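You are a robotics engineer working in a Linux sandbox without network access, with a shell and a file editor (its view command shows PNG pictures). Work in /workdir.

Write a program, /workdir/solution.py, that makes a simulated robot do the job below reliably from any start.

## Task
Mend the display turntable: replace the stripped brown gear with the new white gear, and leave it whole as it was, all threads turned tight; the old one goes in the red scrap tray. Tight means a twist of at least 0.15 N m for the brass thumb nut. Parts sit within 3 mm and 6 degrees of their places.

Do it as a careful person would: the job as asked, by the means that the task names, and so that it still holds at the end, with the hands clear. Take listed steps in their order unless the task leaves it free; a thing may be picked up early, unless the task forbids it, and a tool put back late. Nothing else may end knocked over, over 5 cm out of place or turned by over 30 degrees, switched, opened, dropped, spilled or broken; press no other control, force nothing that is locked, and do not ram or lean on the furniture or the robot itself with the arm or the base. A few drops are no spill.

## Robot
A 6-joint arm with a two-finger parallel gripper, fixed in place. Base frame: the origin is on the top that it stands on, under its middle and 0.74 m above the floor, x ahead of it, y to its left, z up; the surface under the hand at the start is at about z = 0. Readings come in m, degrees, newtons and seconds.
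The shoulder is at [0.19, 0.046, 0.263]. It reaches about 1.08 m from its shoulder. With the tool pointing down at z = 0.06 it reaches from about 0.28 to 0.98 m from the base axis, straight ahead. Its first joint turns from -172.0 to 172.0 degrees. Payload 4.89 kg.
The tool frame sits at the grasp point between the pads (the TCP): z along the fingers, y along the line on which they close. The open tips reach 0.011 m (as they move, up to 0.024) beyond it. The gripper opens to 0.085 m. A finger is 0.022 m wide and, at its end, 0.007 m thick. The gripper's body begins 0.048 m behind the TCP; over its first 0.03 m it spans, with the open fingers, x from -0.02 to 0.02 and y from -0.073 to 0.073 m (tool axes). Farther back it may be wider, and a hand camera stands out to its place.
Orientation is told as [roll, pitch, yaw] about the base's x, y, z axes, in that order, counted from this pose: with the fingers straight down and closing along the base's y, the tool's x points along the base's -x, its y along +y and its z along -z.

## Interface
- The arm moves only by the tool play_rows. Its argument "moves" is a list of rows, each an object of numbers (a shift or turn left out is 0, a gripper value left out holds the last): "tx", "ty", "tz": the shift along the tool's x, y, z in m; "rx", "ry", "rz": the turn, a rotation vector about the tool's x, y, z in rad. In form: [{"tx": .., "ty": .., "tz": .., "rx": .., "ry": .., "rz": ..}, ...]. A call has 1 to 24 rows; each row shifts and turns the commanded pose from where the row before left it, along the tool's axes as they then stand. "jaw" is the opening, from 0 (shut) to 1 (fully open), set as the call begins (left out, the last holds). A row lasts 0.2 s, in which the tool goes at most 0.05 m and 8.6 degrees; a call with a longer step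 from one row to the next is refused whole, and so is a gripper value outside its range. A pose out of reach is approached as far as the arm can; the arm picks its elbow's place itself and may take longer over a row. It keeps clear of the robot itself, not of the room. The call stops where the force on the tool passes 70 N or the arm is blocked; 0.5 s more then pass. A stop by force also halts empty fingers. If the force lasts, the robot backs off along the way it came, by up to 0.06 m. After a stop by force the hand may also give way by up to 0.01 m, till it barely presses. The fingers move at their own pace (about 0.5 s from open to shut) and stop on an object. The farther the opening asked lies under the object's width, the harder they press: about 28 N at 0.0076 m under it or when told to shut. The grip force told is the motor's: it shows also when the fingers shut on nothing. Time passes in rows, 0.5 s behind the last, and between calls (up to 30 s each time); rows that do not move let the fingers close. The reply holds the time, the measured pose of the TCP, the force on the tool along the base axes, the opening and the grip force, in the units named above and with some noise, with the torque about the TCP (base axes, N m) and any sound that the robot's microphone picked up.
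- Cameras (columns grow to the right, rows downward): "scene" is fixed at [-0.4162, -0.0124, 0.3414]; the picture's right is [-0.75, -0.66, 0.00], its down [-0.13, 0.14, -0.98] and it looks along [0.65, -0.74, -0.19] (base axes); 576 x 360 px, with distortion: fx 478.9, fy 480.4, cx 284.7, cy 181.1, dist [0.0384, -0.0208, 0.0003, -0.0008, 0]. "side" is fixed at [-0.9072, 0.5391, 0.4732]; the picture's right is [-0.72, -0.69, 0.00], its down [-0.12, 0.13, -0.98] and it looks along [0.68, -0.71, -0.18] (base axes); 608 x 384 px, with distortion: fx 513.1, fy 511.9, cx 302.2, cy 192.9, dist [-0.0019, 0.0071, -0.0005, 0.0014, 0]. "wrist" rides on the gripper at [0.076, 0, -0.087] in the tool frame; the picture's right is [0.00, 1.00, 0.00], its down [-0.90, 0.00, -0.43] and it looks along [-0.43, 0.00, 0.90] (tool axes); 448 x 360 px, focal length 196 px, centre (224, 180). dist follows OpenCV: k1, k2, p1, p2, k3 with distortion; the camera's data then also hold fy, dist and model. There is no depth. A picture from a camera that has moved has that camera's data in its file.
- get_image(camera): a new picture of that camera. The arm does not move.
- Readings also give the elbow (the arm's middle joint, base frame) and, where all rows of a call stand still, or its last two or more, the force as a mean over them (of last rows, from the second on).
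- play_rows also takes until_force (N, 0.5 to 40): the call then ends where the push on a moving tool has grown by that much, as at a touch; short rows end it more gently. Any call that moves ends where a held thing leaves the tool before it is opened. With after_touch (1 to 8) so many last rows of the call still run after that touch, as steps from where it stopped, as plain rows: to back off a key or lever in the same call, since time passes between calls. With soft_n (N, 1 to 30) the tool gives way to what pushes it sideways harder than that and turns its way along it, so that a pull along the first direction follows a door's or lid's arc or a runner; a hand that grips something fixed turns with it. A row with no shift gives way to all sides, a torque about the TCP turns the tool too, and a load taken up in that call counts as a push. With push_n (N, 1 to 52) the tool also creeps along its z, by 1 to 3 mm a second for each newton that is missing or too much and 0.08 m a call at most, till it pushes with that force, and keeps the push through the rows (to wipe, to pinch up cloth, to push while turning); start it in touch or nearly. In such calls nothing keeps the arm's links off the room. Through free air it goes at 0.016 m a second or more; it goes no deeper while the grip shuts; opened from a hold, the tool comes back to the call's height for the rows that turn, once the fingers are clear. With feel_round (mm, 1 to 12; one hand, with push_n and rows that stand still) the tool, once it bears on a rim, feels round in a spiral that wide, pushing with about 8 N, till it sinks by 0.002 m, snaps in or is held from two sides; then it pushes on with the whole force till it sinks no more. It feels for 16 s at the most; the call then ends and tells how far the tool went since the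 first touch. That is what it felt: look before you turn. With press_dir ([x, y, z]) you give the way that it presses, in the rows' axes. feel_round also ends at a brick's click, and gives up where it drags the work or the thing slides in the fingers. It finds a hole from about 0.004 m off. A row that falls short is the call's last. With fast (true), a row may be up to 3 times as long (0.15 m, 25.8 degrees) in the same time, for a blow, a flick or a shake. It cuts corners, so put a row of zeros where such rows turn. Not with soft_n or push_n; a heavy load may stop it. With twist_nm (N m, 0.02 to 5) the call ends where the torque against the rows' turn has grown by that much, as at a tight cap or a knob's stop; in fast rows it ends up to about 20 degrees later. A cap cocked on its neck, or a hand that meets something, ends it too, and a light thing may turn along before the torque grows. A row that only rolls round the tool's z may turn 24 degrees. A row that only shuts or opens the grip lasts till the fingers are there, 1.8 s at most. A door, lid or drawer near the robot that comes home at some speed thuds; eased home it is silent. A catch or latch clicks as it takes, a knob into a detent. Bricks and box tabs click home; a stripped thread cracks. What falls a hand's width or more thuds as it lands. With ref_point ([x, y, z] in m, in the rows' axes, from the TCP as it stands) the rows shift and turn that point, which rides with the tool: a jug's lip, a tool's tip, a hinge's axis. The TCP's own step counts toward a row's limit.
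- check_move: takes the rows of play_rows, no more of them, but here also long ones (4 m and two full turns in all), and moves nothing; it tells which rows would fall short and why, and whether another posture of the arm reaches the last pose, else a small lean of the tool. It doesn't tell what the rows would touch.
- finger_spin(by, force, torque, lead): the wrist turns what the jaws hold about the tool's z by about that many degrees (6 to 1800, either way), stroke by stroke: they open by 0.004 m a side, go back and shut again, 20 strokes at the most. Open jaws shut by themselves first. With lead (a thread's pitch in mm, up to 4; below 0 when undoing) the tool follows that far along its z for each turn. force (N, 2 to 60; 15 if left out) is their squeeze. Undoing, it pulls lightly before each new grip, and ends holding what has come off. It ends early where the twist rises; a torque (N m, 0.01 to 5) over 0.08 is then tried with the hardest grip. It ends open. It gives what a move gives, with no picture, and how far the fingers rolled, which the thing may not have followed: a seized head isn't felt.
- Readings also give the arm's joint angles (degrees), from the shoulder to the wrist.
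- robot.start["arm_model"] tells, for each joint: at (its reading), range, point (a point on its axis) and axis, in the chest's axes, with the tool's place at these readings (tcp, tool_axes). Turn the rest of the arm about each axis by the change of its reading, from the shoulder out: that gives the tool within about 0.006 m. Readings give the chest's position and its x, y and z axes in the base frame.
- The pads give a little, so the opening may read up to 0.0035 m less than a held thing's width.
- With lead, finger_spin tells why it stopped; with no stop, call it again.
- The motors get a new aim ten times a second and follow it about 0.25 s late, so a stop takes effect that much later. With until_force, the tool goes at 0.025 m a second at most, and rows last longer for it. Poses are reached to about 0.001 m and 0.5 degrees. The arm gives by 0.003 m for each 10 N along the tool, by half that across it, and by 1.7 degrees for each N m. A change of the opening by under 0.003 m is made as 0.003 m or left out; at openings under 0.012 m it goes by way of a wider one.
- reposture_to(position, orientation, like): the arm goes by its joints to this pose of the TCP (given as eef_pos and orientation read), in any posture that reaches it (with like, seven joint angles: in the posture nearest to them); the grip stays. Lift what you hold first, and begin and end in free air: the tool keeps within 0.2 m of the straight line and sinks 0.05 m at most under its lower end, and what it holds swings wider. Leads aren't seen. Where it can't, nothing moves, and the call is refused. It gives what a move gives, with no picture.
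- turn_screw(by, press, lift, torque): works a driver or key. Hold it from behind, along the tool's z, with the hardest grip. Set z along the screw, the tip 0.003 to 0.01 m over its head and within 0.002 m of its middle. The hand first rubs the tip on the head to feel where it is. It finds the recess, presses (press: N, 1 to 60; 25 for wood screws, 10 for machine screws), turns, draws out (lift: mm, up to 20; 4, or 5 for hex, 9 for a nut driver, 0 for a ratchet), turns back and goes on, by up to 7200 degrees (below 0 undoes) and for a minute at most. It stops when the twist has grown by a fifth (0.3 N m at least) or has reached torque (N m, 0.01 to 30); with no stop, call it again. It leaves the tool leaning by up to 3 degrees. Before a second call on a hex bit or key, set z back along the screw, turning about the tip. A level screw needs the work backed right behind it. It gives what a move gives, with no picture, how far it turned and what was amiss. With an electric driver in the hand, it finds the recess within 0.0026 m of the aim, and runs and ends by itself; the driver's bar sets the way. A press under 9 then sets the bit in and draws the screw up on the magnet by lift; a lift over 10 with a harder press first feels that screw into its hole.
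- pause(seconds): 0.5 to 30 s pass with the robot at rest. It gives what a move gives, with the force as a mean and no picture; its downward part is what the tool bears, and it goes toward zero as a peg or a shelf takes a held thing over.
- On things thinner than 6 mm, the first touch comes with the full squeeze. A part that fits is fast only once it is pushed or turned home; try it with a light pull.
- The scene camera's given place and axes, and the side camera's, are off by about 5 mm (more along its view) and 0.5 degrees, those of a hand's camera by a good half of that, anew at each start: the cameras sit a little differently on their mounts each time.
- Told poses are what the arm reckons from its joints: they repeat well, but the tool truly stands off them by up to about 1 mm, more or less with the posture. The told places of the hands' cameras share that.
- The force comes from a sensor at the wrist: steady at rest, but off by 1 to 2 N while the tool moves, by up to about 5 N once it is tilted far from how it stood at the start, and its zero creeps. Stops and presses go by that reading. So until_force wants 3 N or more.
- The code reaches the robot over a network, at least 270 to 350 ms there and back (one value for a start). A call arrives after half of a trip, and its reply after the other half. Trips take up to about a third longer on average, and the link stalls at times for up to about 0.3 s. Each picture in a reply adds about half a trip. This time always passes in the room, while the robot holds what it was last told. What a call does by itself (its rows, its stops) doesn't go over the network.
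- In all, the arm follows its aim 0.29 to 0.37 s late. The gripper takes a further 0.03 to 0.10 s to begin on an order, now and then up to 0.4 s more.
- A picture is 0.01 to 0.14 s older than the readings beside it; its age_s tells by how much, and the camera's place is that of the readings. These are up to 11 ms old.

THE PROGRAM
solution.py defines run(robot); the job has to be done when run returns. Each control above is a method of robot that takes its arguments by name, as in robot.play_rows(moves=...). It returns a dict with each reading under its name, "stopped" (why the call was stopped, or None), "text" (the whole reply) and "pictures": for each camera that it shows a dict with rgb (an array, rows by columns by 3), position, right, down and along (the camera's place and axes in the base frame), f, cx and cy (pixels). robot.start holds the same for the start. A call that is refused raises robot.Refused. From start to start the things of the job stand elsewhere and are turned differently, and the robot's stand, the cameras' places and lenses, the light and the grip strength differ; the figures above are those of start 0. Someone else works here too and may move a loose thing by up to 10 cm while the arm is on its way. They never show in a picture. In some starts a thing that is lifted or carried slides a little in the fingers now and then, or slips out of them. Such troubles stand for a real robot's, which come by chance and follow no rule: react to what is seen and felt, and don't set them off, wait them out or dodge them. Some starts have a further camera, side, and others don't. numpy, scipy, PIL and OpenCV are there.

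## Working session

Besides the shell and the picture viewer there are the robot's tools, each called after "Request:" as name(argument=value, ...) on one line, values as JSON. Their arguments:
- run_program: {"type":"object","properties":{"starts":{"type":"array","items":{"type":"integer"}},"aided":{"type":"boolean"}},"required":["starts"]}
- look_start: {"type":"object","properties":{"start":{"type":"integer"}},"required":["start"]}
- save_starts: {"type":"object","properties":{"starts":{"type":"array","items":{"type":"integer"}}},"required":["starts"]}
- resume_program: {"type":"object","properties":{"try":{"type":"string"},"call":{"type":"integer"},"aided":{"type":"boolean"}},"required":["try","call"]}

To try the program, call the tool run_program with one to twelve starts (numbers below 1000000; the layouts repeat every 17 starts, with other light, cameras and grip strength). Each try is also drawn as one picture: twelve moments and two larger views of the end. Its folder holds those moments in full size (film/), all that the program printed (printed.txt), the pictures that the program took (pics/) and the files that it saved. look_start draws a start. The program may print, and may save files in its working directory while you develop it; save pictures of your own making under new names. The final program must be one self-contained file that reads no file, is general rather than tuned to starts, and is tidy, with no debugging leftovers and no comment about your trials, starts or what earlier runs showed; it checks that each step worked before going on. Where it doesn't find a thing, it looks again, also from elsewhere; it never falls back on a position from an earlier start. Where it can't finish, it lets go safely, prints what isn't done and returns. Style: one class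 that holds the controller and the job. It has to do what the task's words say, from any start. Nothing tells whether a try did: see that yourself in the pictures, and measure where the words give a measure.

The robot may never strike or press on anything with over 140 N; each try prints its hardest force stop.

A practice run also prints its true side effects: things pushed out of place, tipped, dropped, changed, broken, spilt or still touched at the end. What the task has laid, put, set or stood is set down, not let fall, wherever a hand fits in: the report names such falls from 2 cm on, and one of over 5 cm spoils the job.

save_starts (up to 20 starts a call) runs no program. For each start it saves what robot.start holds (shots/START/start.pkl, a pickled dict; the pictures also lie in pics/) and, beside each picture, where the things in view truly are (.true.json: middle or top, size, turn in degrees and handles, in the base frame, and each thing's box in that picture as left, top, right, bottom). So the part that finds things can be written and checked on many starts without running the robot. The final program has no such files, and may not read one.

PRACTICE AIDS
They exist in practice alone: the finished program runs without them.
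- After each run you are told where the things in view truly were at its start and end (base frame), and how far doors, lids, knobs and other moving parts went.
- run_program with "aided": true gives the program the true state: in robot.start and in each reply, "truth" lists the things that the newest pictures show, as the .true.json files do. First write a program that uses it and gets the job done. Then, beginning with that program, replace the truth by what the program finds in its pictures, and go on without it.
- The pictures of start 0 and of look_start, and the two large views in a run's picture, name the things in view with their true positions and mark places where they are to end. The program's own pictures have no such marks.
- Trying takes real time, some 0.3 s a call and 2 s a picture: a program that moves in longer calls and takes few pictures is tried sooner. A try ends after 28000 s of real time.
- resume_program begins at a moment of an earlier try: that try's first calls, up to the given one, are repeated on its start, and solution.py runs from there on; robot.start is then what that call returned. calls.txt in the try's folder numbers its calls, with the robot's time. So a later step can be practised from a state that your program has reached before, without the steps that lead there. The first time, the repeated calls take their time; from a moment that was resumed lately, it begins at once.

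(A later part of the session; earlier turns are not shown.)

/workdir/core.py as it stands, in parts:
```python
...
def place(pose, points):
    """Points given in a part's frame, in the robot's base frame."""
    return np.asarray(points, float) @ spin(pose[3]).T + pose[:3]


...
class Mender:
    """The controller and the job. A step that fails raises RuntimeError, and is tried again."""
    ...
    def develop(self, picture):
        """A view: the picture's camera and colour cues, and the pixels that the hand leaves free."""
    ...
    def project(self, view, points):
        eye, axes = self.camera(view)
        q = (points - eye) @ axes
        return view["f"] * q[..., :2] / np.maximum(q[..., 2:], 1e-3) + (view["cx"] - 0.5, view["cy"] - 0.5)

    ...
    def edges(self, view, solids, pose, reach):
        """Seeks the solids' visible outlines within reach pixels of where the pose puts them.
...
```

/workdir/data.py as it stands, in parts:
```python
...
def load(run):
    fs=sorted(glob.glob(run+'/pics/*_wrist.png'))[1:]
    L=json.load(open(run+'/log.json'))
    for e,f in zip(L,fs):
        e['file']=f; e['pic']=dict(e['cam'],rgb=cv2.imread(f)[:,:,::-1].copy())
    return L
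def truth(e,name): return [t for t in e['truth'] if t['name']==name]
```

```bash
cd /workdir && cat dev.py mk.sh data.py tv.py; ls runs
```

```text
# ======== dev wrapper ========
import json, traceback, inspect as _insp
class Dev(Mender):
    def __init__(s, robot):
        s.looks=[]; s.truth=[]; s.f=open('trace.txt','w'); s.depth=0; s.ncall=0
        super().__init__(robot)
    def say(s,*a):
        print('%7.1f'%s.reply['t'],' '*s.depth,*a,file=s.f,flush=True)
    def look(s):
        rep=s.robot.get_image(camera='wrist'); pic=rep['pictures']['wrist']; s.truth=rep.get('truth',[])
        tag='/'.join(f.function for f in _insp.stack()[1:5] if f.function not in('w','run'))
        s.looks.append(dict(tag=tag,t=s.reply['t'],p=s.reply['eef_pos'],o=s.reply['orientation'],w=s.opening,j=s.reply['joint angles'],truth=s.truth,held=s.held,fitted=list(s.fitted),step=getattr(s,'step',None),
            mount=s.mount.tolist(),gain=None if s.gain is None else s.gain.tolist(),base=None if s.base is None else s.base.tolist(),loose={k:v.tolist() for k,v in s.loose.items()},
            cam={k:(np.asarray(v).tolist()) for k,v in pic.items() if k!='rgb'}))
        s.say('look #%d'%(len(s.looks)-1),tag)
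        if s.held:
            ts=[t for t in s.truth if s.held.split()[-1] in t['name'] and (s.held.split()[0] in t['name'] or 'gear' not in s.held) and 'centre' in t]
            if ts:
                t=min(ts,key=lambda t:np.linalg.norm(np.array(t['centre'])-s.pos)); h=s.in_hand()
                d=spin(h[3]).T@(np.array([*t['centre'][:2],t['foot_top_z'][0]])-h[:3]); s.say('   TRUE in hand',(d*1000).round(1),'tilt',t['tilt'],'yaw',round(wrap(t['yaw']-h[3])))
        return s.develop(pic)
    def play(s,rows,**how):
        try: return super().play(rows,**how)
        finally:
            r=s.reply; extra=[l for l in r['text'].split('\n') if l.split(':')[0] not in('t','eef_pos','orientation','wrist_force','moment','opening','grasp_force','joint angles','elbow','chest position','chest axes','truth','stopped') and not l.startswith(('joints allow','mean force'))]
            s.say('.',len(rows),{k:round(v,3) for k,v in how.items()},*r['eef_pos'],'|',*r['orientation'],'F',*r['wrist_force'],'Mz',r['moment'][2],'op',r['opening'],(r['stopped'] or '')[:200 if 'feel_round' in how else 60],str(extra)[:300] if extra else '')
    def fit(s,solids,pose,views,*a,**k):
        p,q=super().fit(solids,pose,views,*a,**k)
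        s.say('fit',len(solids),(p*[1000,1000,1000,1]).round(1),'d',((p-pose)*[1000,1000,1000,1]).round(1),'q %.2f'%q,(s.mount*[1000,1000,1000,57,57,57,1]).round(2) if k.get('calibrate') else '')
        return p,q
def _wrap(name):
    def w(s,*a,**k):
        if name in('take_off','put_on'): s.step=name+' '+a[0]
        s.say('>',name,*[x if isinstance(x,str) else np.round(x,4) for x in a if isinstance(x,(str,np.ndarray,float,int))]); s.depth+=1
        try:
            r=getattr(Mender,name)(s,*a,**k)
            if r is not None and not isinstance(r,dict): s.say('=',[ (np.round(p,3),round(q,2)) for p,q in r] if name=='spots' else np.round(r,4))
            return r
        except RuntimeError as e:
            if not getattr(e,'told',0): e.told=1; s.say('!!!',e); print('t=%.0f'%s.reply['t'],getattr(s,'step',''),'!!!',e)
            raise
        finally: s.depth-=1
    setattr(Dev,name,w)
for _n in 'survey take_off put_on hover grasp pick_up lay_down parking_spot offer unscrew screw_tight find recognise recognise_whole_turntable spots scrap check_hold recover'.split():
    if hasattr(Mender,_n): _wrap(_n)
def run(robot):
    m=Dev(robot)
    try: m.run(); print('finished t=%.0f'%m.reply['t'])
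    except Exception: print(traceback.format_exc()[-500:])
    finally:
        json.dump(m.looks,open('log.json','w')); cv2.imwrite('bare.png',m.bare*255)
#!/bin/sh
cd /workdir; cat core.py dev.py > solution.py; python3 -c "import ast;ast.parse(open('solution.py').read())"
import json,glob,numpy as np,cv2
from scipy.spatial.transform import Rotation as Rot
def load(run):
    fs=sorted(glob.glob(run+'/pics/*_wrist.png'))[1:]
    L=json.load(open(run+'/log.json'))
    for e,f in zip(L,fs):
        e['file']=f; e['pic']=dict(e['cam'],rgb=cv2.imread(f)[:,:,::-1].copy())
    return L
def truth(e,name): return [t for t in e['truth'] if t['name']==name]
from data import *
import core, importlib
from core import *
class Fake:
    def __init__(s,e): s.start=dict(eef_pos=e['p'],orientation=e['o'],opening=e['w'])
def mk(m,e):
    m.read(dict(eef_pos=e['p'],orientation=e['o'],opening=e['w'])); return m.develop(e['pic'])
def tpose(e,name,k=0):
    t=truth(e,name)[k]; return np.array([*t['centre'][:2],t['foot_top_z'][0],t['yaw']],float)
def overlay(m,v,solids,pose,sc=2,reach=1.5):
    im=v['rgb'].copy(); im[v['free']==0,2]=120
    im=cv2.resize(im,None,fx=sc,fy=sc,interpolation=cv2.INTER_CUBIC)
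    if solids:
      for e in m.edges(v,solids,pose,reach):
        u=e[3:5] if e[7]>0 else m.project(v,place(pose,e[:3]))
        cv2.circle(im,tuple(((u+0.5)*sc-0.5).round().astype(int).tolist()),1,(0,255,0) if e[7]>0 else (255,0,255),-1)
    return im
def sheet(ims,cols,out='tmp/m.png'):
    ims=list(ims)
    while len(ims)%cols: ims.append(ims[0]*0)
    cv2.imwrite(out,np.vstack([np.hstack(ims[i:i+cols]) for i in range(0,len(ims),cols)])[:,:,::-1])
np.set_printoptions(precision=2,suppress=True,linewidth=200)
U=np.array([1000,1000,1000,1])
def calibrated(s):
    L=load('runs/013_start%d'%s); m=Mender(Fake(L[0])); p=tpose(L[2],'turntable base'); vs=[]
    for e in L[:6]:
        vs.append(mk(m,e)); p,q=m.fit(m.assembly(),p,vs,calibrate=True)
    p,q=m.fit(m.assembly(),p,vs[2:],calibrate=True,reaches=(1.5,1.5))
    m.base=p
    return m,L,q
if __name__=='__main__':
    import time
    ims=[]
    for s in (0,2,3,5,6,7):
        t=time.time(); m,L,q=calibrated(s); p=m.base
        print(s,'q',round(q,2),m.mount*[1000,1000,1000,57.3,57.3,57.3,1],(p-tpose(L[2],'turntable base'))*U,round(time.time()-t,1))
        for i,e in enumerate(L[:25]):
            if i in (0,1,2,3,4,5,7,8,15,16,22,23,24) and (s or i<22):
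                on=m.fitted[:6 if i<10 else 5 if i<18 else 4]; v=mk(m,e); p1,q=m.fit(m.assembly(on),p,[v])
                print('   ',e['tag'][:12],(p1-p)*U,round(q,2))
                if s==5 and i in (0,8,16,23): ims.append(overlay(m,v,m.assembly(on),p1))
    sheet(ims,2)
002_start0
003_start1
004_start4
005_start4
006_start4
007_start4
008_start4
009_start4
010_start4
011_start4
012_start4
013_start0
013_start2
013_start3
013_start5
013_start6
013_start7
014_start6
015_start1
015_start4
015_start8
```

```bash
cd /workdir && sed -n 298,452p core.py
```

```text
                    seen &= ~((rise > 0) & (inside(other, xy + rise[..., None] * (eye[:2] - xy)) > -0.002)).any(0)
            if not seen.any():
                continue
            points, normals, pixels = points[seen], normals[seen], pixels[seen]
            ahead = points + 0.001 * np.c_[-normals[:, 1], normals[:, 0], np.zeros(len(points))]
            along = self.project(view, place(pose, ahead)) - pixels
            scale = np.linalg.norm(along, axis=1)[:, None]
            across = along[:, ::-1] * (-1, 1) / scale
            soft = np.maximum(1.5, 1000 * solid.soft * scale)
            lines = np.array([(pixels + share * soft * along / scale)[:, None] + offsets[:, None] * across[:, None]
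                              for share in np.linspace(-0.6, 0.6, 5)])
            inner, outer = (self.sample(view[solid.cue], lines + (side * soft * across)[:, None]).mean(0)
                            for side in (-0.5, 0.5))
            step = solid.sign * (inner - outer) / (self.sample(view["light"], lines[2]).mean(1)[:, None] + 20)
            peaks = (step[:, 1:-1] >= step[:, :-2]) & (step[:, 1:-1] >= step[:, 2:])
            best = (peaks * step[:, 1:-1] * np.exp(-0.5 * (offsets[1:-1] / reach) ** 2)).argmax(1)
            each = np.arange(len(points))
            before, top, after = (step[each, best + i] for i in range(3))
            bend = np.minimum(before - 2 * top + after, -1e-6)
            shift = offsets[best + 1] + 0.125 * np.clip((before - after) / bend, -1, 1)
            weight = np.minimum(top / 0.3, 1) * (top > 0.06) * peaks[each, best]
            glare = np.full(len(points), solid.sign * (solid.cue == "light"))
            rows.append(np.c_[points, pixels + shift[:, None] * across, across, weight, glare])
        return np.vstack(rows)

    def fit(self, solids, pose, views, free=(0, 1, 3), reaches=(6, 3, 1.5, 1.5), calibrate=False):
        """Fits the free members of a pose, and if asked the camera's mount, to the outlines in the views.

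        Gives the pose and the share of the outlines that was found in place.
        """
        pose, free = np.array(pose, float), list(free)
        start, spread = pose[free], np.array([0.02, 0.02, 0.02, 20])[free]

        def misses(found):
            return np.concatenate([((self.project(view, place(pose, e[:, :3])) - e[:, 3:5]) * e[:, 5:7]).sum(1)
                                   + self.mount[6] * e[:, 8] for view, e in zip(views, found)])

        def cost(x, found, weights):
            pose[free] = start + x[:len(free)] * spread
            if calibrate:
                self.mount = x[len(free):] * MOUNT_SPREAD
            return np.append(misses(found) * weights, 0.3 * x)

        x = np.append(np.zeros(len(free)), self.mount / MOUNT_SPREAD if calibrate else [])
        for reach in reaches:
            found = [self.edges(view, solids, pose, reach) for view in views]
            weights = np.concatenate([e[:, 7] for e in found])
            if np.count_nonzero(weights) < 8:
                return pose, 0.0
            x = least_squares(cost, x, loss="cauchy", f_scale=0.2 * reach, max_nfev=12, args=(found, weights)).x
            cost(x, found, weights)
        return pose, float(np.mean((weights > 0) & (np.abs(misses(found)) < 0.8)))

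    def solids(self, name):
        """A part's solids; for the turntable, with those of the parts that are on it."""
        solids = list(PARTS[name].solids)
        for other in self.fitted if name == "turntable" else []:
            x, z = PARTS[other].seat
            solids += [s._replace(x=s.x + x, z0=s.z0 + z, z1=s.z1 + z, cue=None if s.soft else s.cue)
                       for s in PARTS[other].solids]
        return solids

    def from_above(self, view, images, corner, count, cell, z):
        """The images resampled on a level grid, indexed by x then y, and where the view covers it."""
        steps = np.arange(count) * cell
        grid = np.stack(np.broadcast_arrays(corner[0] + steps[:, None], corner[1] + steps, z), -1)
        pixels = self.project(view, grid).astype(np.float32)
        seen = cv2.remap(view["free"], pixels, None, cv2.INTER_NEAREST)
        return [seen * cv2.remap(i.astype(np.float32), pixels, None, cv2.INTER_LINEAR) for i in images], seen

    def spots(self, view, name, z=0.0):
        """Poses at height z, with scores, at which a patch of the part's colour and shape stands out."""
        blob = PARTS[name].blob
        eye = self.camera(view)[0]
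        half = 1.4 * eye[2]
        cell = max(min(blob.r + blob.hy, 0.03) / 6, half / 250)
        corner, count = eye[:2] - half, int(2 * half / cell)
        tint = np.clip(view[blob.cue] / (view["light"] + 20), 0, 0.6) / 0.6
        ground = view["wood"] | view["blue"] | (z > TRAY_FLOOR)
        (tint, ground), seen = self.from_above(view, [tint, ground], corner, count, cell, z + blob.z0)
        gap = 0.004 + 0.05 * blob.z0 + 0.1 * blob.hy
        reach = int((blob.r + blob.hx + blob.hy / 2 + 3 * gap) / cell) + 1
        steps = np.arange(-reach, reach + 1) * cell
        grid = np.stack(np.broadcast_arrays(steps[:, None], steps), -1)

        def mean(image, kernel):
            return cv2.filter2D(image, -1, kernel / np.float32(kernel.sum()), borderType=cv2.BORDER_CONSTANT)

        yaws, scores = np.arange(0, 1 if blob.r else 90 if blob.hx == blob.hy else 180, 6), []
        for yaw in yaws:
            depth = inside(blob, grid @ spin(yaw)[:2, :2])
            band = (depth < -gap / 2) & (depth > -2.5 * gap)
            shown = np.maximum(mean(seen, band), 0.6)
            scores.append((mean(tint, depth > 0) - mean(tint, band) / shown) * mean(ground, band) / shown)
        score, turn = np.max(scores, 0), np.argmax(scores, 0)
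        peaks = np.argwhere((score == cv2.dilate(score, np.ones((reach, reach)))) & (score > 0.2))
        return [(np.array([*(corner + cell * peak), z, yaws[turn[tuple(peak)]]]), float(score[tuple(peak)]))
                for peak in sorted(peaks, key=lambda peak: -score[tuple(peak)])[:4]]

    def recognise(self, view, name, near=None):
        """The pose of a loose thing in a view, or None. Of look-alikes it is the one nearest to near."""
        part, view = PARTS[name], self.past_held(view)
        found = []
        for spot, score in self.spots(view, name):
            if any(apart(spot, pose) < 0.015 and PARTS[other].blob != part.blob for other, pose in self.loose.items()):
                continue
            if part.size < 0.03:
                ring = place(spot, np.c_[outline(Solid(0, 0, 0, 0, part.size + 0.006))[1] * (part.size + 0.006), np.zeros(len(outline(Solid(0, 0, 0, 0, part.size + 0.006))[1]))])
                spot[2] = TRAY_FLOOR * (self.sample(view["blue"].astype(np.float32), self.project(view, ring)).mean() > 0.4)
            for turn in (0, 180) if part.blob.hx != part.blob.hy else (0,):
                pose, share = self.fit(self.solids(name), spot + (0, 0, 0, turn), [view],
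                                       (0, 1) if part.blob.r else (0, 1, 3))
                if share > 0.4 and score * share > 0.24:
                    found.append((score * share - (0 if near is None else apart(pose, near)), pose))
        return max(found, key=lambda f: f[0])[1] if found else None

    def recognise_whole_turntable(self, view):
        """The turntable's pose in a view, found by its platter and the nut that shows beside it."""
        platter, yaws = PARTS["platter"], np.arange(0, 360, 3)
        for spot, score in self.spots(view, "platter", platter.seat[1]):
            spot, share = self.fit(platter.solids, spot, [view], (0, 1))
            if score < 0.4 or share < 0.4:
                continue
            nuts = np.array([place((*spot[:2], 0, yaw), (STUD - SPINDLE + 0.004, 0, 0.073)) for yaw in yaws])
            brass = self.sample(cv2.GaussianBlur(view["brass"], (0, 0), 2) * view["free"], self.project(view, nuts))
            yaw = yaws[brass.argmax()]
            pose = np.append(place((*spot[:2], 0, yaw), (-SPINDLE, 0, 0)), yaw)
            pose, share = self.fit(self.solids("turntable"), pose, [view])
            if share > 0.5:
                return pose
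        return None

    # ---- finding things and room for them ----

    def lookout(self, point, turn):
        """A view from high over a point. It adds to the map of bare table."""
        self.travel(point, self.facing(point) + turn, LOOKOUT, must=False)
        view = self.look()
        (wood,), _ = self.from_above(view, [view["wood"]], np.full(2, -CELL * CELLS / 2), CELLS, CELL, 0.0)
        near = apart(self.cells(), view["position"]) < 0.55
        self.bare |= cv2.morphologyEx(np.uint8(near & (wood > 0.5)), cv2.MORPH_OPEN, np.ones((3, 3)))
        return view

    def lookouts(self, point):
        """Views from high over a point, and then from over the bare table round it."""
        point = np.array(point[:2])
        for turn in (90, 0, -90, 45, -45):
            yield self.lookout(point, turn)
        for angle in range(0, 360, 45):
            other = point + 0.25 * spin(angle)[:2, 0]
            if self.room(other) > 0.08 and self.reaches([(*other, LOOKOUT)], self.facing(other)):
                for turn in (45, -45):
                    yield self.lookout(other, turn)

    @staticmethod
```

```bash
cd /workdir && awk '$1>590' runs/015_start4/trace.txt | cut -c1-190 | head -150
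```

```text
  592.3    . 21 {'until_force': 4.0} 0.6708 0.2098 0.1019 | 0.0 0.1 -2.2 F -0.6 -0.4 1.1 Mz 0.01 op 0.0382 stopped in row 9: the force on the tool changed by as much a ["stopped in row 9: th
  596.9    . 2 {'push_n': 8, 'feel_round': 3} 0.6714 0.2085 0.095 | 0.1 0.0 -2.1 F -0.5 0.0 2.1 Mz 0.01 op 0.0382 stopped in row 2: it sank and bears again, or is held from two sides; the co
  598.1    . 1 {} 0.6714 0.2085 0.0955 | 0.1 0.1 -2.2 F 0.3 0.2 -0.8 Mz 0.01 op 0.0382  
  599.5    . 12 {'until_force': 4.0} 0.6715 0.2085 0.095 | 0.1 0.0 -2.2 F 0.0 -0.8 0.4 Mz -0.01 op 0.0382 stopped in row 3: the force on the tool changed by as much a ["stopped in row 3: the
  604.0    . 2 {'push_n': 8, 'feel_round': 3} 0.6735 0.2099 0.0749 | 0.1 0.2 -1.7 F 0.1 -0.5 0.2 Mz -0.01 op 0.0382 stopped in row 2: it sank and bears again, or is held from two sides; the 
  605.2    . 1 {} 0.6734 0.2099 0.0754 | 0.0 0.2 -1.7 F 0.9 -0.6 -1.0 Mz -0.01 op 0.0382  
  606.9    . 2 {'until_force': 4.0} 0.6738 0.2099 0.0749 | 0.0 0.1 -1.7 F 0.9 -0.5 1.0 Mz 0.0 op 0.0382 stopped in row 2: the force on the tool changed by as much a ["stopped in row 2: the f
  606.9    = 0.075
  608.7   . 12 {'until_force': 8} 0.6741 0.2098 0.0751 | 0.0 0.1 -1.7 F 0.4 -0.4 1.5 Mz -0.01 op 0.0382 stopped in row 5: the force on the tool changed by as much a ["stopped in row 5: the f
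  610.1   . 1 {'jaw': 0.591} 0.6741 0.2099 0.075 | 0.0 0.1 -1.7 F 0.9 -0.4 0.9 Mz -0.01 op 0.0504  
  612.1   . 5 {'until_force': 8} 0.6737 0.2096 0.0945 | 0.0 0.1 -1.7 F 0.3 -0.3 0.5 Mz -0.03 op 0.0504  
  612.1  > put_on far nut
  612.1   > pick_up far nut
  613.5    . 1 {'jaw': 0.433} 0.6738 0.2096 0.0946 | 0.0 0.1 -1.7 F 0.4 -0.4 0.5 Mz -0.03 op 0.0371  
  613.5    > find far nut 0.155
  614.9     . 2 {} 0.6736 0.2097 0.1548 | 0.0 0.1 -1.7 F 0.7 -0.4 0.8 Mz -0.02 op 0.0371  
  616.9     . 5 {} 0.5197 0.1523 0.1542 | -0.1 0.0 -2.2 F 1.0 0.0 1.1 Mz 0.0 op 0.0371  
  616.9     look #21 inspect/find/pick_up
  616.9     > recognise far nut [ 0.455   0.155   0.     -2.5657]
  616.9      > spots far nut
  616.9       = [(array([0.458, 0.157, 0.   , 0.   ]), 0.5)]
  616.9      fit 3 [454.9 155.8   0.    0. ] d [-2.6 -1.3  0.   0. ] q 0.60 
  616.9      = [0.4549 0.1558 0.     0.    ]
  616.9     = [0.4549 0.1558 0.     0.    ]
  618.7    . 1 {} 0.5192 0.153 0.1551 | -0.2 0.2 -2.2 F -0.3 -0.2 0.8 Mz -0.01 op 0.0371  
  620.1    . 2 {} 0.5202 0.1535 0.0994 | 0.2 0.0 -2.2 F 0.5 -0.3 0.9 Mz 0.0 op 0.0371  
  620.1    look #22 inspect/pick_up/put_on
  620.1    > recognise far nut [0.4549 0.1558 0.     0.    ]
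  620.1     > spots far nut
  620.1      = [(array([0.457, 0.157, 0.   , 0.   ]), 0.67)]
  620.1     fit 3 [455.7 156.3   0.    0. ] d [-1.4 -0.8  0.   0. ] q 0.92 
  620.1     = [0.4557 0.1563 0.     0.    ]
  620.1    > grasp far nut [0.4557 0.1563 0.028 ] -2.2584
  622.0     . 2 {'jaw': 0.433} 0.4557 0.1565 0.1003 | 0.2 -0.2 -2.2 F 0.0 -0.4 0.9 Mz -0.01 op 0.0371  
  623.5     . 2 {} 0.4556 0.1562 0.048 | 0.2 0.0 -2.2 F 0.8 0.4 0.3 Mz -0.01 op 0.0371  
  625.6     . 6 {'until_force': 5} 0.4557 0.1562 0.0283 | 0.2 0.0 -2.2 F 0.1 -0.5 1.5 Mz 0.01 op 0.0371  
  627.0     . 1 {'jaw': 0.0} 0.4558 0.1563 0.0283 | -0.2 0.3 -2.2 F -0.5 -0.2 1.1 Mz 0.01 op 0.0248  
  628.8    . 4 {} 0.4554 0.1562 0.1554 | -0.2 0.1 -2.2 F 0.5 0.7 0.4 Mz -0.03 op 0.0248  
  628.8   > offer far nut 0.009
  628.8    > hover far nut
  631.4     . 8 {} 0.7337 0.2078 0.1547 | -0.2 0.1 -2.2 F -0.2 0.1 -0.1 Mz 0.0 op 0.0248  
  631.4     look #23 hover/offer
  631.4        TRUE in hand [-0.7 -0.8 -0.7] tilt 0 yaw 2
  631.4     fit 21 [659.9 211.1   0.   -2.2] d [0.1 0.6 0.  0. ] q 0.94 
  631.4    > check_hold
  633.4    . 2 {} 0.7339 0.2078 0.1117 | -0.2 0.1 -2.2 F 0.3 0.0 0.3 Mz 0.01 op 0.0248  
  634.6    . 1 {} 0.734 0.2091 0.1116 | -0.2 0.1 -2.2 F 0.3 0.8 -0.4 Mz 0.01 op 0.0248  
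  635.8    . 1 {} 0.7333 0.208 0.1116 | -0.1 0.0 -2.2 F 0.0 0.7 0.0 Mz 0.0 op 0.0248  
  637.0    . 1 {} 0.7334 0.208 0.1116 | -0.2 0.1 -2.2 F 0.0 0.4 0.0 Mz 0.01 op 0.0248  
  640.2    . 14 {'until_force': 4.0} 0.734 0.2079 0.0934 | -0.2 0.0 -2.2 F 0.3 0.1 1.5 Mz 0.0 op 0.0248 stopped in row 12: the force on the tool changed by as much  ["stopped in row 12: the 
  640.2    = 0.087
  640.2   > screw_tight far nut [0.7337 0.2083 0.087 ] -2.2276
  642.6    . 7 {'jaw': 0.0, 'twist_nm': 0.1} 0.7339 0.2077 0.0933 | -0.1 0.1 -32.3 F 0.6 -0.7 1.3 Mz 0.03 op 0.0248  
  645.0    . 6 {'jaw': 0.409} 0.7343 0.2081 0.0932 | -0.2 0.0 27.6 F 0.4 0.1 0.7 Mz -0.01 op 0.0349  
  648.4    . 11 {'jaw': 0.0, 'twist_nm': 0.1} 0.7341 0.2076 0.0931 | -0.1 0.0 -32.4 F 0.0 -0.4 0.8 Mz 0.03 op 0.0248  
  650.8    . 6 {'jaw': 0.409} 0.7342 0.2076 0.093 | -0.2 0.0 27.9 F 0.5 0.8 0.4 Mz -0.01 op 0.0349  
  654.2    . 11 {'jaw': 0.0, 'twist_nm': 0.1} 0.734 0.2076 0.093 | 0.1 0.0 -32.4 F 0.3 0.3 0.4 Mz 0.01 op 0.0248  
  656.6    . 6 {'jaw': 0.409} 0.7344 0.2084 0.0929 | 0.0 0.0 27.7 F 0.5 -0.2 0.6 Mz -0.01 op 0.0349  
  660.0    . 11 {'jaw': 0.0, 'twist_nm': 0.1} 0.7346 0.2073 0.0931 | 0.0 -0.2 -32.4 F 2.5 -1.7 0.5 Mz 0.01 op 0.0248  
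  662.4    . 6 {'jaw': 0.409} 0.7339 0.2081 0.093 | 0.0 -0.3 27.9 F 0.6 -0.1 0.7 Mz -0.01 op 0.0349  
  665.8    . 11 {'jaw': 0.0, 'twist_nm': 0.1} 0.734 0.2078 0.0929 | 0.0 0.0 -32.4 F -2.9 -3.0 2.8 Mz 0.0 op 0.0248  
  668.2    . 6 {'jaw': 0.409} 0.7348 0.2086 0.0928 | 0.0 0.0 27.7 F -0.1 0.7 0.8 Mz -0.01 op 0.0349  
  672.0    . 11 {'jaw': 0.0, 'twist_nm': 0.1} 0.7342 0.2076 0.0927 | 0.0 -0.2 -32.4 F 1.6 -2.5 1.3 Mz 0.01 op 0.0248  
  674.4    . 6 {'jaw': 0.409} 0.7338 0.208 0.0927 | 0.0 -0.3 27.8 F 0.6 0.3 0.7 Mz -0.01 op 0.0349  
  677.8    . 11 {'jaw': 0.0, 'twist_nm': 0.1} 0.7339 0.2077 0.0927 | 0.0 -0.2 -32.4 F -2.1 -2.3 1.9 Mz 0.01 op 0.0248  
  680.1    . 6 {'jaw': 0.409} 0.7344 0.2087 0.0925 | -0.1 -0.3 27.9 F 0.5 0.3 0.9 Mz -0.01 op 0.0349  
  683.5    . 11 {'jaw': 0.0, 'twist_nm': 0.1} 0.7343 0.2075 0.0922 | 0.0 -0.3 -32.4 F 2.4 -2.2 0.5 Mz 0.0 op 0.0248  
  685.9    . 6 {'jaw': 0.409} 0.7342 0.2085 0.0923 | 0.1 0.2 27.5 F -0.1 -0.5 0.8 Mz -0.01 op 0.0349  
  689.3    . 11 {'jaw': 0.0, 'twist_nm': 0.1} 0.7342 0.2075 0.0919 | 0.1 0.0 -32.2 F 0.1 -0.7 0.7 Mz 0.01 op 0.0248  
  691.7    . 6 {'jaw': 0.409} 0.735 0.2084 0.0921 | 0.0 -0.1 28.0 F 0.4 -0.4 1.0 Mz -0.01 op 0.0349  
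  695.1    . 11 {'jaw': 0.0, 'twist_nm': 0.1} 0.7348 0.2071 0.092 | 0.0 -0.3 -32.2 F 2.6 -1.0 1.1 Mz 0.01 op 0.0248  
  697.5    . 6 {'jaw': 0.409} 0.7344 0.2082 0.0918 | 0.1 0.2 27.9 F 0.0 0.4 1.2 Mz -0.02 op 0.0349  
  700.9    . 11 {'jaw': 0.0, 'twist_nm': 0.1} 0.7344 0.2074 0.0916 | 0.1 0.1 -32.6 F 1.6 -2.3 0.3 Mz 0.02 op 0.0248  
  703.2    . 6 {'jaw': 0.409} 0.7337 0.2085 0.0913 | 0.1 0.0 27.7 F 0.1 -0.2 1.0 Mz -0.01 op 0.0349  
  706.6    . 11 {'jaw': 0.0, 'twist_nm': 0.1} 0.734 0.2077 0.0915 | 0.2 0.1 -32.3 F -2.7 -3.6 1.5 Mz 0.01 op 0.0248  
  709.5    . 6 {'jaw': 0.409} 0.7343 0.2081 0.0913 | 0.2 0.1 27.7 F 0.6 0.0 0.4 Mz 0.0 op 0.0349  
  712.9    . 11 {'jaw': 0.0, 'twist_nm': 0.1} 0.7342 0.2075 0.0914 | 0.2 0.0 -32.5 F 2.6 -2.9 0.3 Mz 0.01 op 0.0248  
  715.2    . 6 {'jaw': 0.409} 0.7341 0.2083 0.0908 | 0.1 -0.1 27.8 F 1.1 0.0 1.2 Mz -0.01 op 0.0349  
  718.6    . 11 {'jaw': 0.0, 'twist_nm': 0.1} 0.7341 0.2075 0.0907 | 0.2 0.0 -32.4 F -1.6 -3.3 0.7 Mz 0.02 op 0.0248  
  721.4    . 6 {'jaw': 0.409} 0.7343 0.2079 0.0905 | 0.2 -0.1 27.8 F 0.3 -0.3 -0.1 Mz -0.02 op 0.0349  
  724.8    . 11 {'jaw': 0.0, 'twist_nm': 0.1} 0.7342 0.2074 0.0906 | 0.2 -0.1 -32.2 F 2.7 -2.5 0.7 Mz 0.02 op 0.0248  
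  727.2    . 6 {'jaw': 0.409} 0.7347 0.2084 0.0907 | -0.1 -0.1 27.5 F 1.0 -0.6 1.0 Mz -0.01 op 0.0349  
  730.6    . 11 {'jaw': 0.0, 'twist_nm': 0.1} 0.7347 0.2073 0.0906 | 0.0 -0.3 -32.4 F 2.4 -2.7 0.7 Mz 0.02 op 0.0248  
  733.0    . 6 {'jaw': 0.409} 0.7343 0.2083 0.0905 | 0.0 0.2 27.7 F 0.8 -0.6 0.7 Mz -0.02 op 0.0349  
  736.4    . 11 {'jaw': 0.0, 'twist_nm': 0.1} 0.7343 0.2074 0.0903 | 0.0 0.1 -32.5 F 2.3 -2.7 0.9 Mz 0.01 op 0.0248  
  738.8    . 6 {'jaw': 0.409} 0.7341 0.2078 0.0903 | 0.0 0.1 27.9 F 1.0 -0.1 0.6 Mz 0.0 op 0.0349  
  742.3    . 11 {'jaw': 0.0, 'twist_nm': 0.1} 0.7341 0.2075 0.0902 | 0.1 0.1 -32.3 F -1.9 -2.4 1.5 Mz 0.01 op 0.0248  
  744.6    . 6 {'jaw': 0.409} 0.7347 0.2081 0.0899 | 0.1 0.0 27.9 F 1.2 -0.6 0.3 Mz -0.01 op 0.0349  
  748.0    . 11 {'jaw': 0.0, 'twist_nm': 0.1} 0.7346 0.2072 0.0901 | 0.1 -0.1 -32.4 F 2.7 -2.5 0.0 Mz 0.01 op 0.0248  
  750.4    . 6 {'jaw': 0.409} 0.7337 0.2081 0.09 | 0.1 -0.2 27.9 F 0.6 -0.2 0.6 Mz -0.01 op 0.0349  
  753.8    . 11 {'jaw': 0.0, 'twist_nm': 0.1} 0.7338 0.2078 0.0899 | 0.1 -0.1 -32.5 F -1.5 -1.9 1.2 Mz 0.02 op 0.0248  
  756.2    . 6 {'jaw': 0.409} 0.7338 0.2079 0.0899 | 0.0 -0.2 27.8 F 0.9 -0.5 0.3 Mz -0.02 op 0.0349  
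  760.0    . 11 {'jaw': 0.0, 'twist_nm': 0.1} 0.7338 0.2078 0.0898 | 0.1 -0.1 -32.5 F -2.3 -2.2 3.8 Mz 0.01 op 0.0248  
  762.9    . 6 {'jaw': 0.409} 0.7345 0.2084 0.0896 | 0.1 -0.2 27.8 F 0.4 0.1 -0.2 Mz -0.01 op 0.0349  
  766.3    . 11 {'jaw': 0.0, 'twist_nm': 0.1} 0.7346 0.2075 0.0898 | 0.1 -0.1 -32.3 F 2.5 -2.3 2.4 Mz 0.02 op 0.0248  
  768.7    . 6 {'jaw': 0.409} 0.7342 0.208 0.0893 | 0.1 -0.2 28.0 F 0.0 -0.4 0.7 Mz -0.01 op 0.0349  
  772.1    . 11 {'jaw': 0.0, 'twist_nm': 0.1} 0.734 0.2077 0.089 | 0.1 -0.1 -32.6 F -2.2 -2.8 1.4 Mz 0.02 op 0.0248  
  774.5    . 6 {'jaw': 0.409} 0.7345 0.2082 0.0889 | 0.1 -0.2 27.7 F 1.1 -0.1 0.2 Mz -0.01 op 0.0349  
  777.9    . 11 {'jaw': 0.0, 'twist_nm': 0.1} 0.7345 0.2074 0.0889 | 0.1 -0.3 -32.3 F 3.1 -2.2 0.9 Mz 0.02 op 0.0248  
  780.3    . 6 {'jaw': 0.409} 0.7341 0.2078 0.0885 | 0.2 0.2 27.8 F 1.3 -0.3 0.9 Mz -0.01 op 0.0349  
  783.7    . 11 {'jaw': 0.0, 'twist_nm': 0.1} 0.734 0.2077 0.0885 | 0.2 0.1 -32.4 F -1.8 -2.8 1.4 Mz 0.02 op 0.0248  
  786.1    . 6 {'jaw': 0.409} 0.7345 0.208 0.0886 | 0.2 0.0 28.0 F 0.4 0.0 0.2 Mz 0.0 op 0.0349  
  789.4    . 11 {'jaw': 0.0, 'twist_nm': 0.1} 0.7344 0.2074 0.0885 | 0.2 0.1 -32.5 F 3.5 -2.2 0.6 Mz 0.02 op 0.0248  
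  791.6    . 6 {'jaw': 0.409} 0.734 0.2082 0.0886 | 0.2 0.0 27.8 F 1.4 -0.8 1.1 Mz -0.01 op 0.0349  
  795.4    . 11 {'jaw': 0.0, 'twist_nm': 0.1} 0.7341 0.2078 0.0886 | 0.2 0.1 -32.4 F -2.4 -2.6 0.6 Mz 0.01 op 0.0248  
  797.8    . 6 {'jaw': 0.409} 0.7343 0.208 0.0886 | 0.1 0.0 27.9 F 1.6 -0.2 0.7 Mz -0.01 op 0.0349  
  801.2    . 11 {'jaw': 0.0, 'twist_nm': 0.1} 0.7342 0.2077 0.0883 | 0.2 0.0 -32.3 F 0.7 -0.5 0.5 Mz 0.0 op 0.0248  
  803.6    . 6 {'jaw': 0.409} 0.7348 0.2082 0.088 | 0.2 -0.1 27.8 F 0.8 -0.7 0.4 Mz -0.01 op 0.0349  
  807.0    . 11 {'jaw': 0.0, 'twist_nm': 0.1} 0.7346 0.2072 0.088 | 0.2 0.0 -32.4 F 2.7 -1.8 0.3 Mz 0.01 op 0.0248  
  809.4    . 6 {'jaw': 0.409} 0.734 0.2081 0.0878 | 0.0 -0.1 28.0 F 0.6 -0.1 0.6 Mz -0.01 op 0.0349  
  812.7    . 11 {'jaw': 0.0, 'twist_nm': 0.1} 0.7341 0.2078 0.0878 | 0.1 -0.1 -32.2 F 1.1 -0.2 0.5 Mz 0.01 op 0.0248  
  815.3    . 6 {'jaw': 0.409} 0.7344 0.2081 0.0878 | 0.0 -0.2 27.6 F 1.1 -0.5 0.6 Mz -0.01 op 0.0349  
  818.8    . 11 {'jaw': 0.0, 'twist_nm': 0.1} 0.7342 0.2075 0.0876 | 0.1 -0.2 -32.5 F 3.9 -2.2 0.6 Mz 0.01 op 0.0248  
  821.2    . 6 {'jaw': 0.409} 0.7339 0.208 0.0875 | 0.0 -0.2 27.8 F 0.8 -0.3 0.4 Mz -0.01 op 0.0349  
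  824.6    . 11 {'jaw': 0.0, 'twist_nm': 0.1} 0.7338 0.2078 0.0874 | 0.2 -0.2 -32.4 F 0.8 0.2 1.0 Mz 0.0 op 0.0248  
  827.0    . 6 {'jaw': 0.409} 0.734 0.2079 0.0873 | -0.1 0.1 27.6 F 0.0 -0.5 1.4 Mz -0.01 op 0.0349  
  830.4    . 11 {'jaw': 0.0, 'twist_nm': 0.1} 0.734 0.2077 0.0872 | 0.0 0.2 -32.1 F 0.8 -0.5 0.9 Mz 0.01 op 0.0248  
  832.8    . 6 {'jaw': 0.409} 0.7341 0.2078 0.0871 | -0.1 0.2 27.7 F 1.1 0.0 0.5 Mz -0.01 op 0.0349  
  836.2    . 11 {'jaw': 0.0, 'twist_nm': 0.1} 0.7342 0.2078 0.0871 | 0.1 0.2 -32.3 F 0.6 -0.4 0.8 Mz 0.01 op 0.0248  
  838.6    . 6 {'jaw': 0.409} 0.7342 0.2078 0.0869 | 0.0 0.1 27.7 F 0.4 -0.9 0.2 Mz -0.01 op 0.0349  
  842.0    . 11 {'jaw': 0.0, 'twist_nm': 0.1} 0.7341 0.2079 0.087 | 0.2 0.1 -32.2 F 0.5 -0.3 1.0 Mz 0.02 op 0.0248  
  844.4    . 6 {'jaw': 0.409} 0.7344 0.2082 0.0869 | 0.1 0.1 27.7 F 0.9 0.2 1.0 Mz -0.01 op 0.0349  
  847.8    . 11 {'jaw': 0.0, 'twist_nm': 0.1} 0.7342 0.2078 0.0866 | 0.2 0.1 -32.5 F 0.0 -0.5 1.0 Mz 0.01 op 0.0248  
  850.1    . 6 {'jaw': 0.409} 0.7343 0.2078 0.0865 | 0.2 0.1 27.6 F 0.8 -0.6 0.9 Mz -0.01 op 0.0346  
  853.1    . 11 {'jaw': 0.0, 'twist_nm': 0.1} 0.7342 0.2077 0.0861 | 0.2 -0.1 0.3 F 0.0 -0.7 0.8 Mz -0.09 op 0.0245 stopped in row 9: the torque grew by the amount asked; the c ['stopped in 
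  855.3    . 5 {'jaw': 0.409} 0.7337 0.2086 0.0876 | 0.2 -0.1 28.1 F 1.0 0.0 0.1 Mz -0.01 op 0.0353  
  857.6    . 33 {'jaw': 0.0, 'twist_nm': 0.28} 0.7339 0.208 0.0877 | -0.1 -0.1 25.2 F 1.0 -1.1 1.0 Mz -0.14 op 0.0248 stopped in row 6: the torque grew by the amount asked; the c ['stopped i
  857.6    = 2160.0448
  859.0   . 1 {'jaw': 0.433} 0.7339 0.208 0.0877 | -0.1 -0.1 25.3 F 0.8 -0.4 0.6 Mz -0.01 op 0.0364  
  861.0   . 5 {'until_force': 8} 0.7337 0.2081 0.108 | -0.1 -0.1 25.3 F 1.1 -0.3 0.5 Mz -0.03 op 0.0364  
  861.0  > put_on near nut
  861.0   > pick_up near nut
  862.2    . 1 {'jaw': 0.433} 0.7337 0.2081 0.1078 | -0.1 -0.1 25.3 F 1.1 -0.6 0.4 Mz -0.02 op 0.0364  
  862.2    > find near nut 0.155
  863.6     . 2 {} 0.7337 0.208 0.1552 | -0.1 -0.2 25.3 F 1.1 -0.2 0.2 Mz -0.03 op 0.0364  
  865.6     . 5 {} 0.8052 0.0324 0.1543 | 0.3 0.1 -2.0 F 1.0 -0.3 0.7 Mz -0.01 op 0.0364  
  865.6     look #24 inspect/find/pick_up
  865.6     > recognise near nut [ 0.74    0.035   0.     -2.5352]
  865.6      > spots near nut
  865.6       = [(array([0.742, 0.034, 0.   , 0.   ]), 0.24)]
  865.6      fit 3 [741.   35.8   0.    0. ] d [-0.7  2.   0.   0. ] q 0.29 
  869.2     . 10 {} 0.7401 0.0357 0.37 | -0.4 0.0 77.9 F 0.2 0.1 0.3 Mz -0.03 op 0.0364  
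  869.2     look #25 lookout/lookouts/guesses/find
  869.2     > recognise near nut
  869.2      > spots near nut
  869.2       = [(array([1.061, 0.149, 0.   , 0.   ]), 0.33), (array([1.232, 0.238, 0.   , 0.   ]), 0.24)]
  869.2      fit 3 [1060.3  155.3    0.     0. ] d [-0.8  6.5  0.   0. ] q 0.38 
  869.2      fit 3 [1225.9  231.9    0.     0. ] d [-5.7 -6.   0.   0. ] q 0.38 
  873.2     . 12 {} 0.7402 0.0355 0.3692 | 0.1 -0.2 -12.3 F 0.6 0.0 0.7 Mz -0.02 op 0.0364  
  873.2     look #26 lookout/lookouts/guesses/find
```

```bash
cd /workdir && sed -n 280,298p core.py; cat > tv.py <<'EOF'
from data import *
import core
from core import *
np.set_printoptions(precision=2,suppress=True,linewidth=200)
U=np.array([1000,1000,1000,1])
class Fake:
    def __init__(s,e): s.start={'eef_pos':e['p'],'orientation':e['o'],'opening':e['w'],'joint angles':e['j'],'pictures':{}}
def state(e):
    m=Mender(Fake(e)); m.mount=np.array(e['mount']); m.gain=None if e['gain'] is None else np.array(e['gain']); m.held=e['held']; m.fitted=list(e['fitted'])
    m.base=None if e['base'] is None else np.array(e['base']); m.loose={k:np.array(v) for k,v in e['loose'].items()}
    return m,m.develop(e['pic'])
def tpose(e,name,k=0):
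    t=truth(e,name)[k]; return np.array([*t['centre'][:2],t['foot_top_z'][0],t['yaw']],float)
def overlay(m,v,solids,pose,sc=2,reach=1.5):
    im=v['rgb'].copy(); im[v['free']==0,2]=120
    im=cv2.resize(im,None,fx=sc,fy=sc,interpolation=cv2.INTER_CUBIC)
    if solids:
      for e in m.edges(v,solids,pose,reach):
        u=e[3:5] if e[7]>0 else m.project(v,place(pose,e[:3]))
        cv2.circle(im,tuple(((u+0.5)*sc-0.5).round().astype(int).tolist()),1,(0,255,0) if e[7]>0 else (255,0,255),-1)
    return im
def crop(m,v,point,half=30,sc=5,im=None):
    u=m.project(v,np.array(point[:3])); im=v['rgb'] if im is None else im
    c=cv2.getRectSubPix(np.ascontiguousarray(im),(2*half,2*half),(float(u[0]),float(u[1])))
    return cv2.resize(c,None,fx=sc,fy=sc,interpolation=cv2.INTER_CUBIC)
def sheet(ims,cols,out='tmp/m.png'):
    ims=list(ims)
    while len(ims)%cols: ims.append(ims[0]*0)
    cv2.imwrite(out,np.vstack([np.hstack(ims[i:i+cols]) for i in range(0,len(ims),cols)])[:,:,::-1])
EOF
cat > t1.py <<'EOF'
from tv import *
ims=[]
for s in (1,4):
    L=load('runs/015_start%d'%s)
    for i,e in enumerate(L):
        if e['step'] and e['step'].startswith('put_on') and 'nut' in e['step'] and not e['held'] and len(ims)<(8 if s==1 else 16):
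            m,v=state(e); n=e['step'][7:]
            ts=[t for t in e['truth'] if 'nut' in t['name']]
            print(s,i,e['tag'],n,m.loose[n],[(t['name'],t['centre']) for t in ts])
            ims.append(crop(m,v,m.loose[n]+[0,0,.007,0],25,5))
sheet(ims,4)
EOF
python3 t1.py
```

```text
    def edges(self, view, solids, pose, reach):
        """Seeks the solids' visible outlines within reach pixels of where the pose puts them.

        Gives a row per outline point: the point, its pixel as found, the edge's normal, a weight
        (0 where no edge shows) and the side to which glare shifts it.
        """
        eye = (self.camera(view)[0] - pose[:3]) @ spin(pose[3])
        offsets = np.arange(-reach - 0.25, reach + 0.3, 0.25)
        rows = [np.zeros((0, 9))]
        for solid in (s for s in solids if s.cue):
            xy, normals = outline(solid)
            z = np.where(((eye[:2] - xy) * normals).sum(1) > 0, solid.z0, solid.z1)
            points = np.c_[xy, z]
            pixels = self.project(view, place(pose, points))
            seen = self.sample(view["free"], pixels) > 0.99
            for other in solids:
                if other is not solid and other.z1 > max(other.z0, solid.z0 + 0.002):
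                    rise = (np.linspace(other.z0, other.z1, 6)[:, None] - z) / (eye[2] - z)
                    seen &= ~((rise > 0) & (inside(other, xy + rise[..., None] * (eye[:2] - xy)) > -0.002)).any(0)
1 22 inspect/find/pick_up far nut [   0.02   -0.64    0.   -131.56] [('brass thumb nut', [0.08, -0.595, 0.007]), ('brass thumb nut', [0.02, -0.64, 0.007])]
1 23 lookout/lookouts/guesses/find far nut [   0.02   -0.64    0.   -131.56] [('brass thumb nut', [0.08, -0.595, 0.007]), ('brass thumb nut', [0.02, -0.64, 0.007])]
1 24 lookout/lookouts/guesses/find far nut [   0.02   -0.64    0.   -131.56] [('brass thumb nut', [0.08, -0.595, 0.007]), ('brass thumb nut', [0.02, -0.64, 0.007])]
1 25 lookout/lookouts/guesses/find far nut [   0.02   -0.64    0.   -131.56] [('brass thumb nut', [0.08, -0.595, 0.007]), ('brass thumb nut', [0.02, -0.64, 0.007])]
1 26 lookout/lookouts/guesses/find far nut [   0.02   -0.64    0.   -131.56] [('brass thumb nut', [0.08, -0.595, 0.007]), ('brass thumb nut', [0.02, -0.64, 0.007])]
1 27 lookout/lookouts/guesses/find far nut [   0.02   -0.64    0.   -131.56] [('brass thumb nut', [0.08, -0.595, 0.007]), ('brass thumb nut', [0.02, -0.64, 0.007])]
4 21 inspect/find/pick_up far nut [ 0.46  0.15  0.   -2.57] [('brass thumb nut', [0.74, 0.035, 0.007]), ('brass thumb nut', [0.455, 0.155, 0.007])]
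4 22 inspect/pick_up/put_on far nut [0.45 0.16 0.   0.  ] [('brass thumb nut', [0.74, 0.035, 0.007]), ('brass thumb nut', [0.455, 0.155, 0.007])]
4 24 inspect/find/pick_up near nut [ 0.74  0.04  0.   -2.54] [('brass thumb nut', [0.74, 0.035, 0.007]), ('brass thumb nut', [0.734, 0.208, 0.066])]
4 25 lookout/lookouts/guesses/find near nut [ 0.74  0.04  0.   -2.54] [('brass thumb nut', [0.74, 0.035, 0.007]), ('brass thumb nut', [0.734, 0.208, 0.066])]
4 26 lookout/lookouts/guesses/find near nut [ 0.74  0.04  0.   -2.54] [('brass thumb nut', [0.74, 0.035, 0.007]), ('brass thumb nut', [0.734, 0.208, 0.066])]
4 27 lookout/lookouts/guesses/find near nut [ 0.74  0.04  0.   -2.54] [('brass thumb nut', [0.74, 0.035, 0.007]), ('brass thumb nut', [0.734, 0.208, 0.066])]
4 28 lookout/lookouts/guesses/find near nut [ 0.74  0.04  0.   -2.54] [('brass thumb nut', [0.74, 0.035, 0.007]), ('brass thumb nut', [0.734, 0.208, 0.066])]
4 29 lookout/lookouts/guesses/find near nut [ 0.74  0.04  0.   -2.54] [('brass thumb nut', [0.74, 0.035, 0.007]), ('brass thumb nut', [0.734, 0.208, 0.066])]
4 30 lookout/lookouts/guesses/find near nut [ 0.74  0.04  0.   -2.54] [('brass thumb nut', [0.74, 0.035, 0.007]), ('brass thumb nut', [0.734, 0.208, 0.066])]
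4 31 inspect/find/pick_up near nut [ 0.74  0.04  0.   -2.54] [('brass thumb nut', [0.74, 0.035, 0.007]), ('brass thumb nut', [0.734, 0.208, 0.066])]
```

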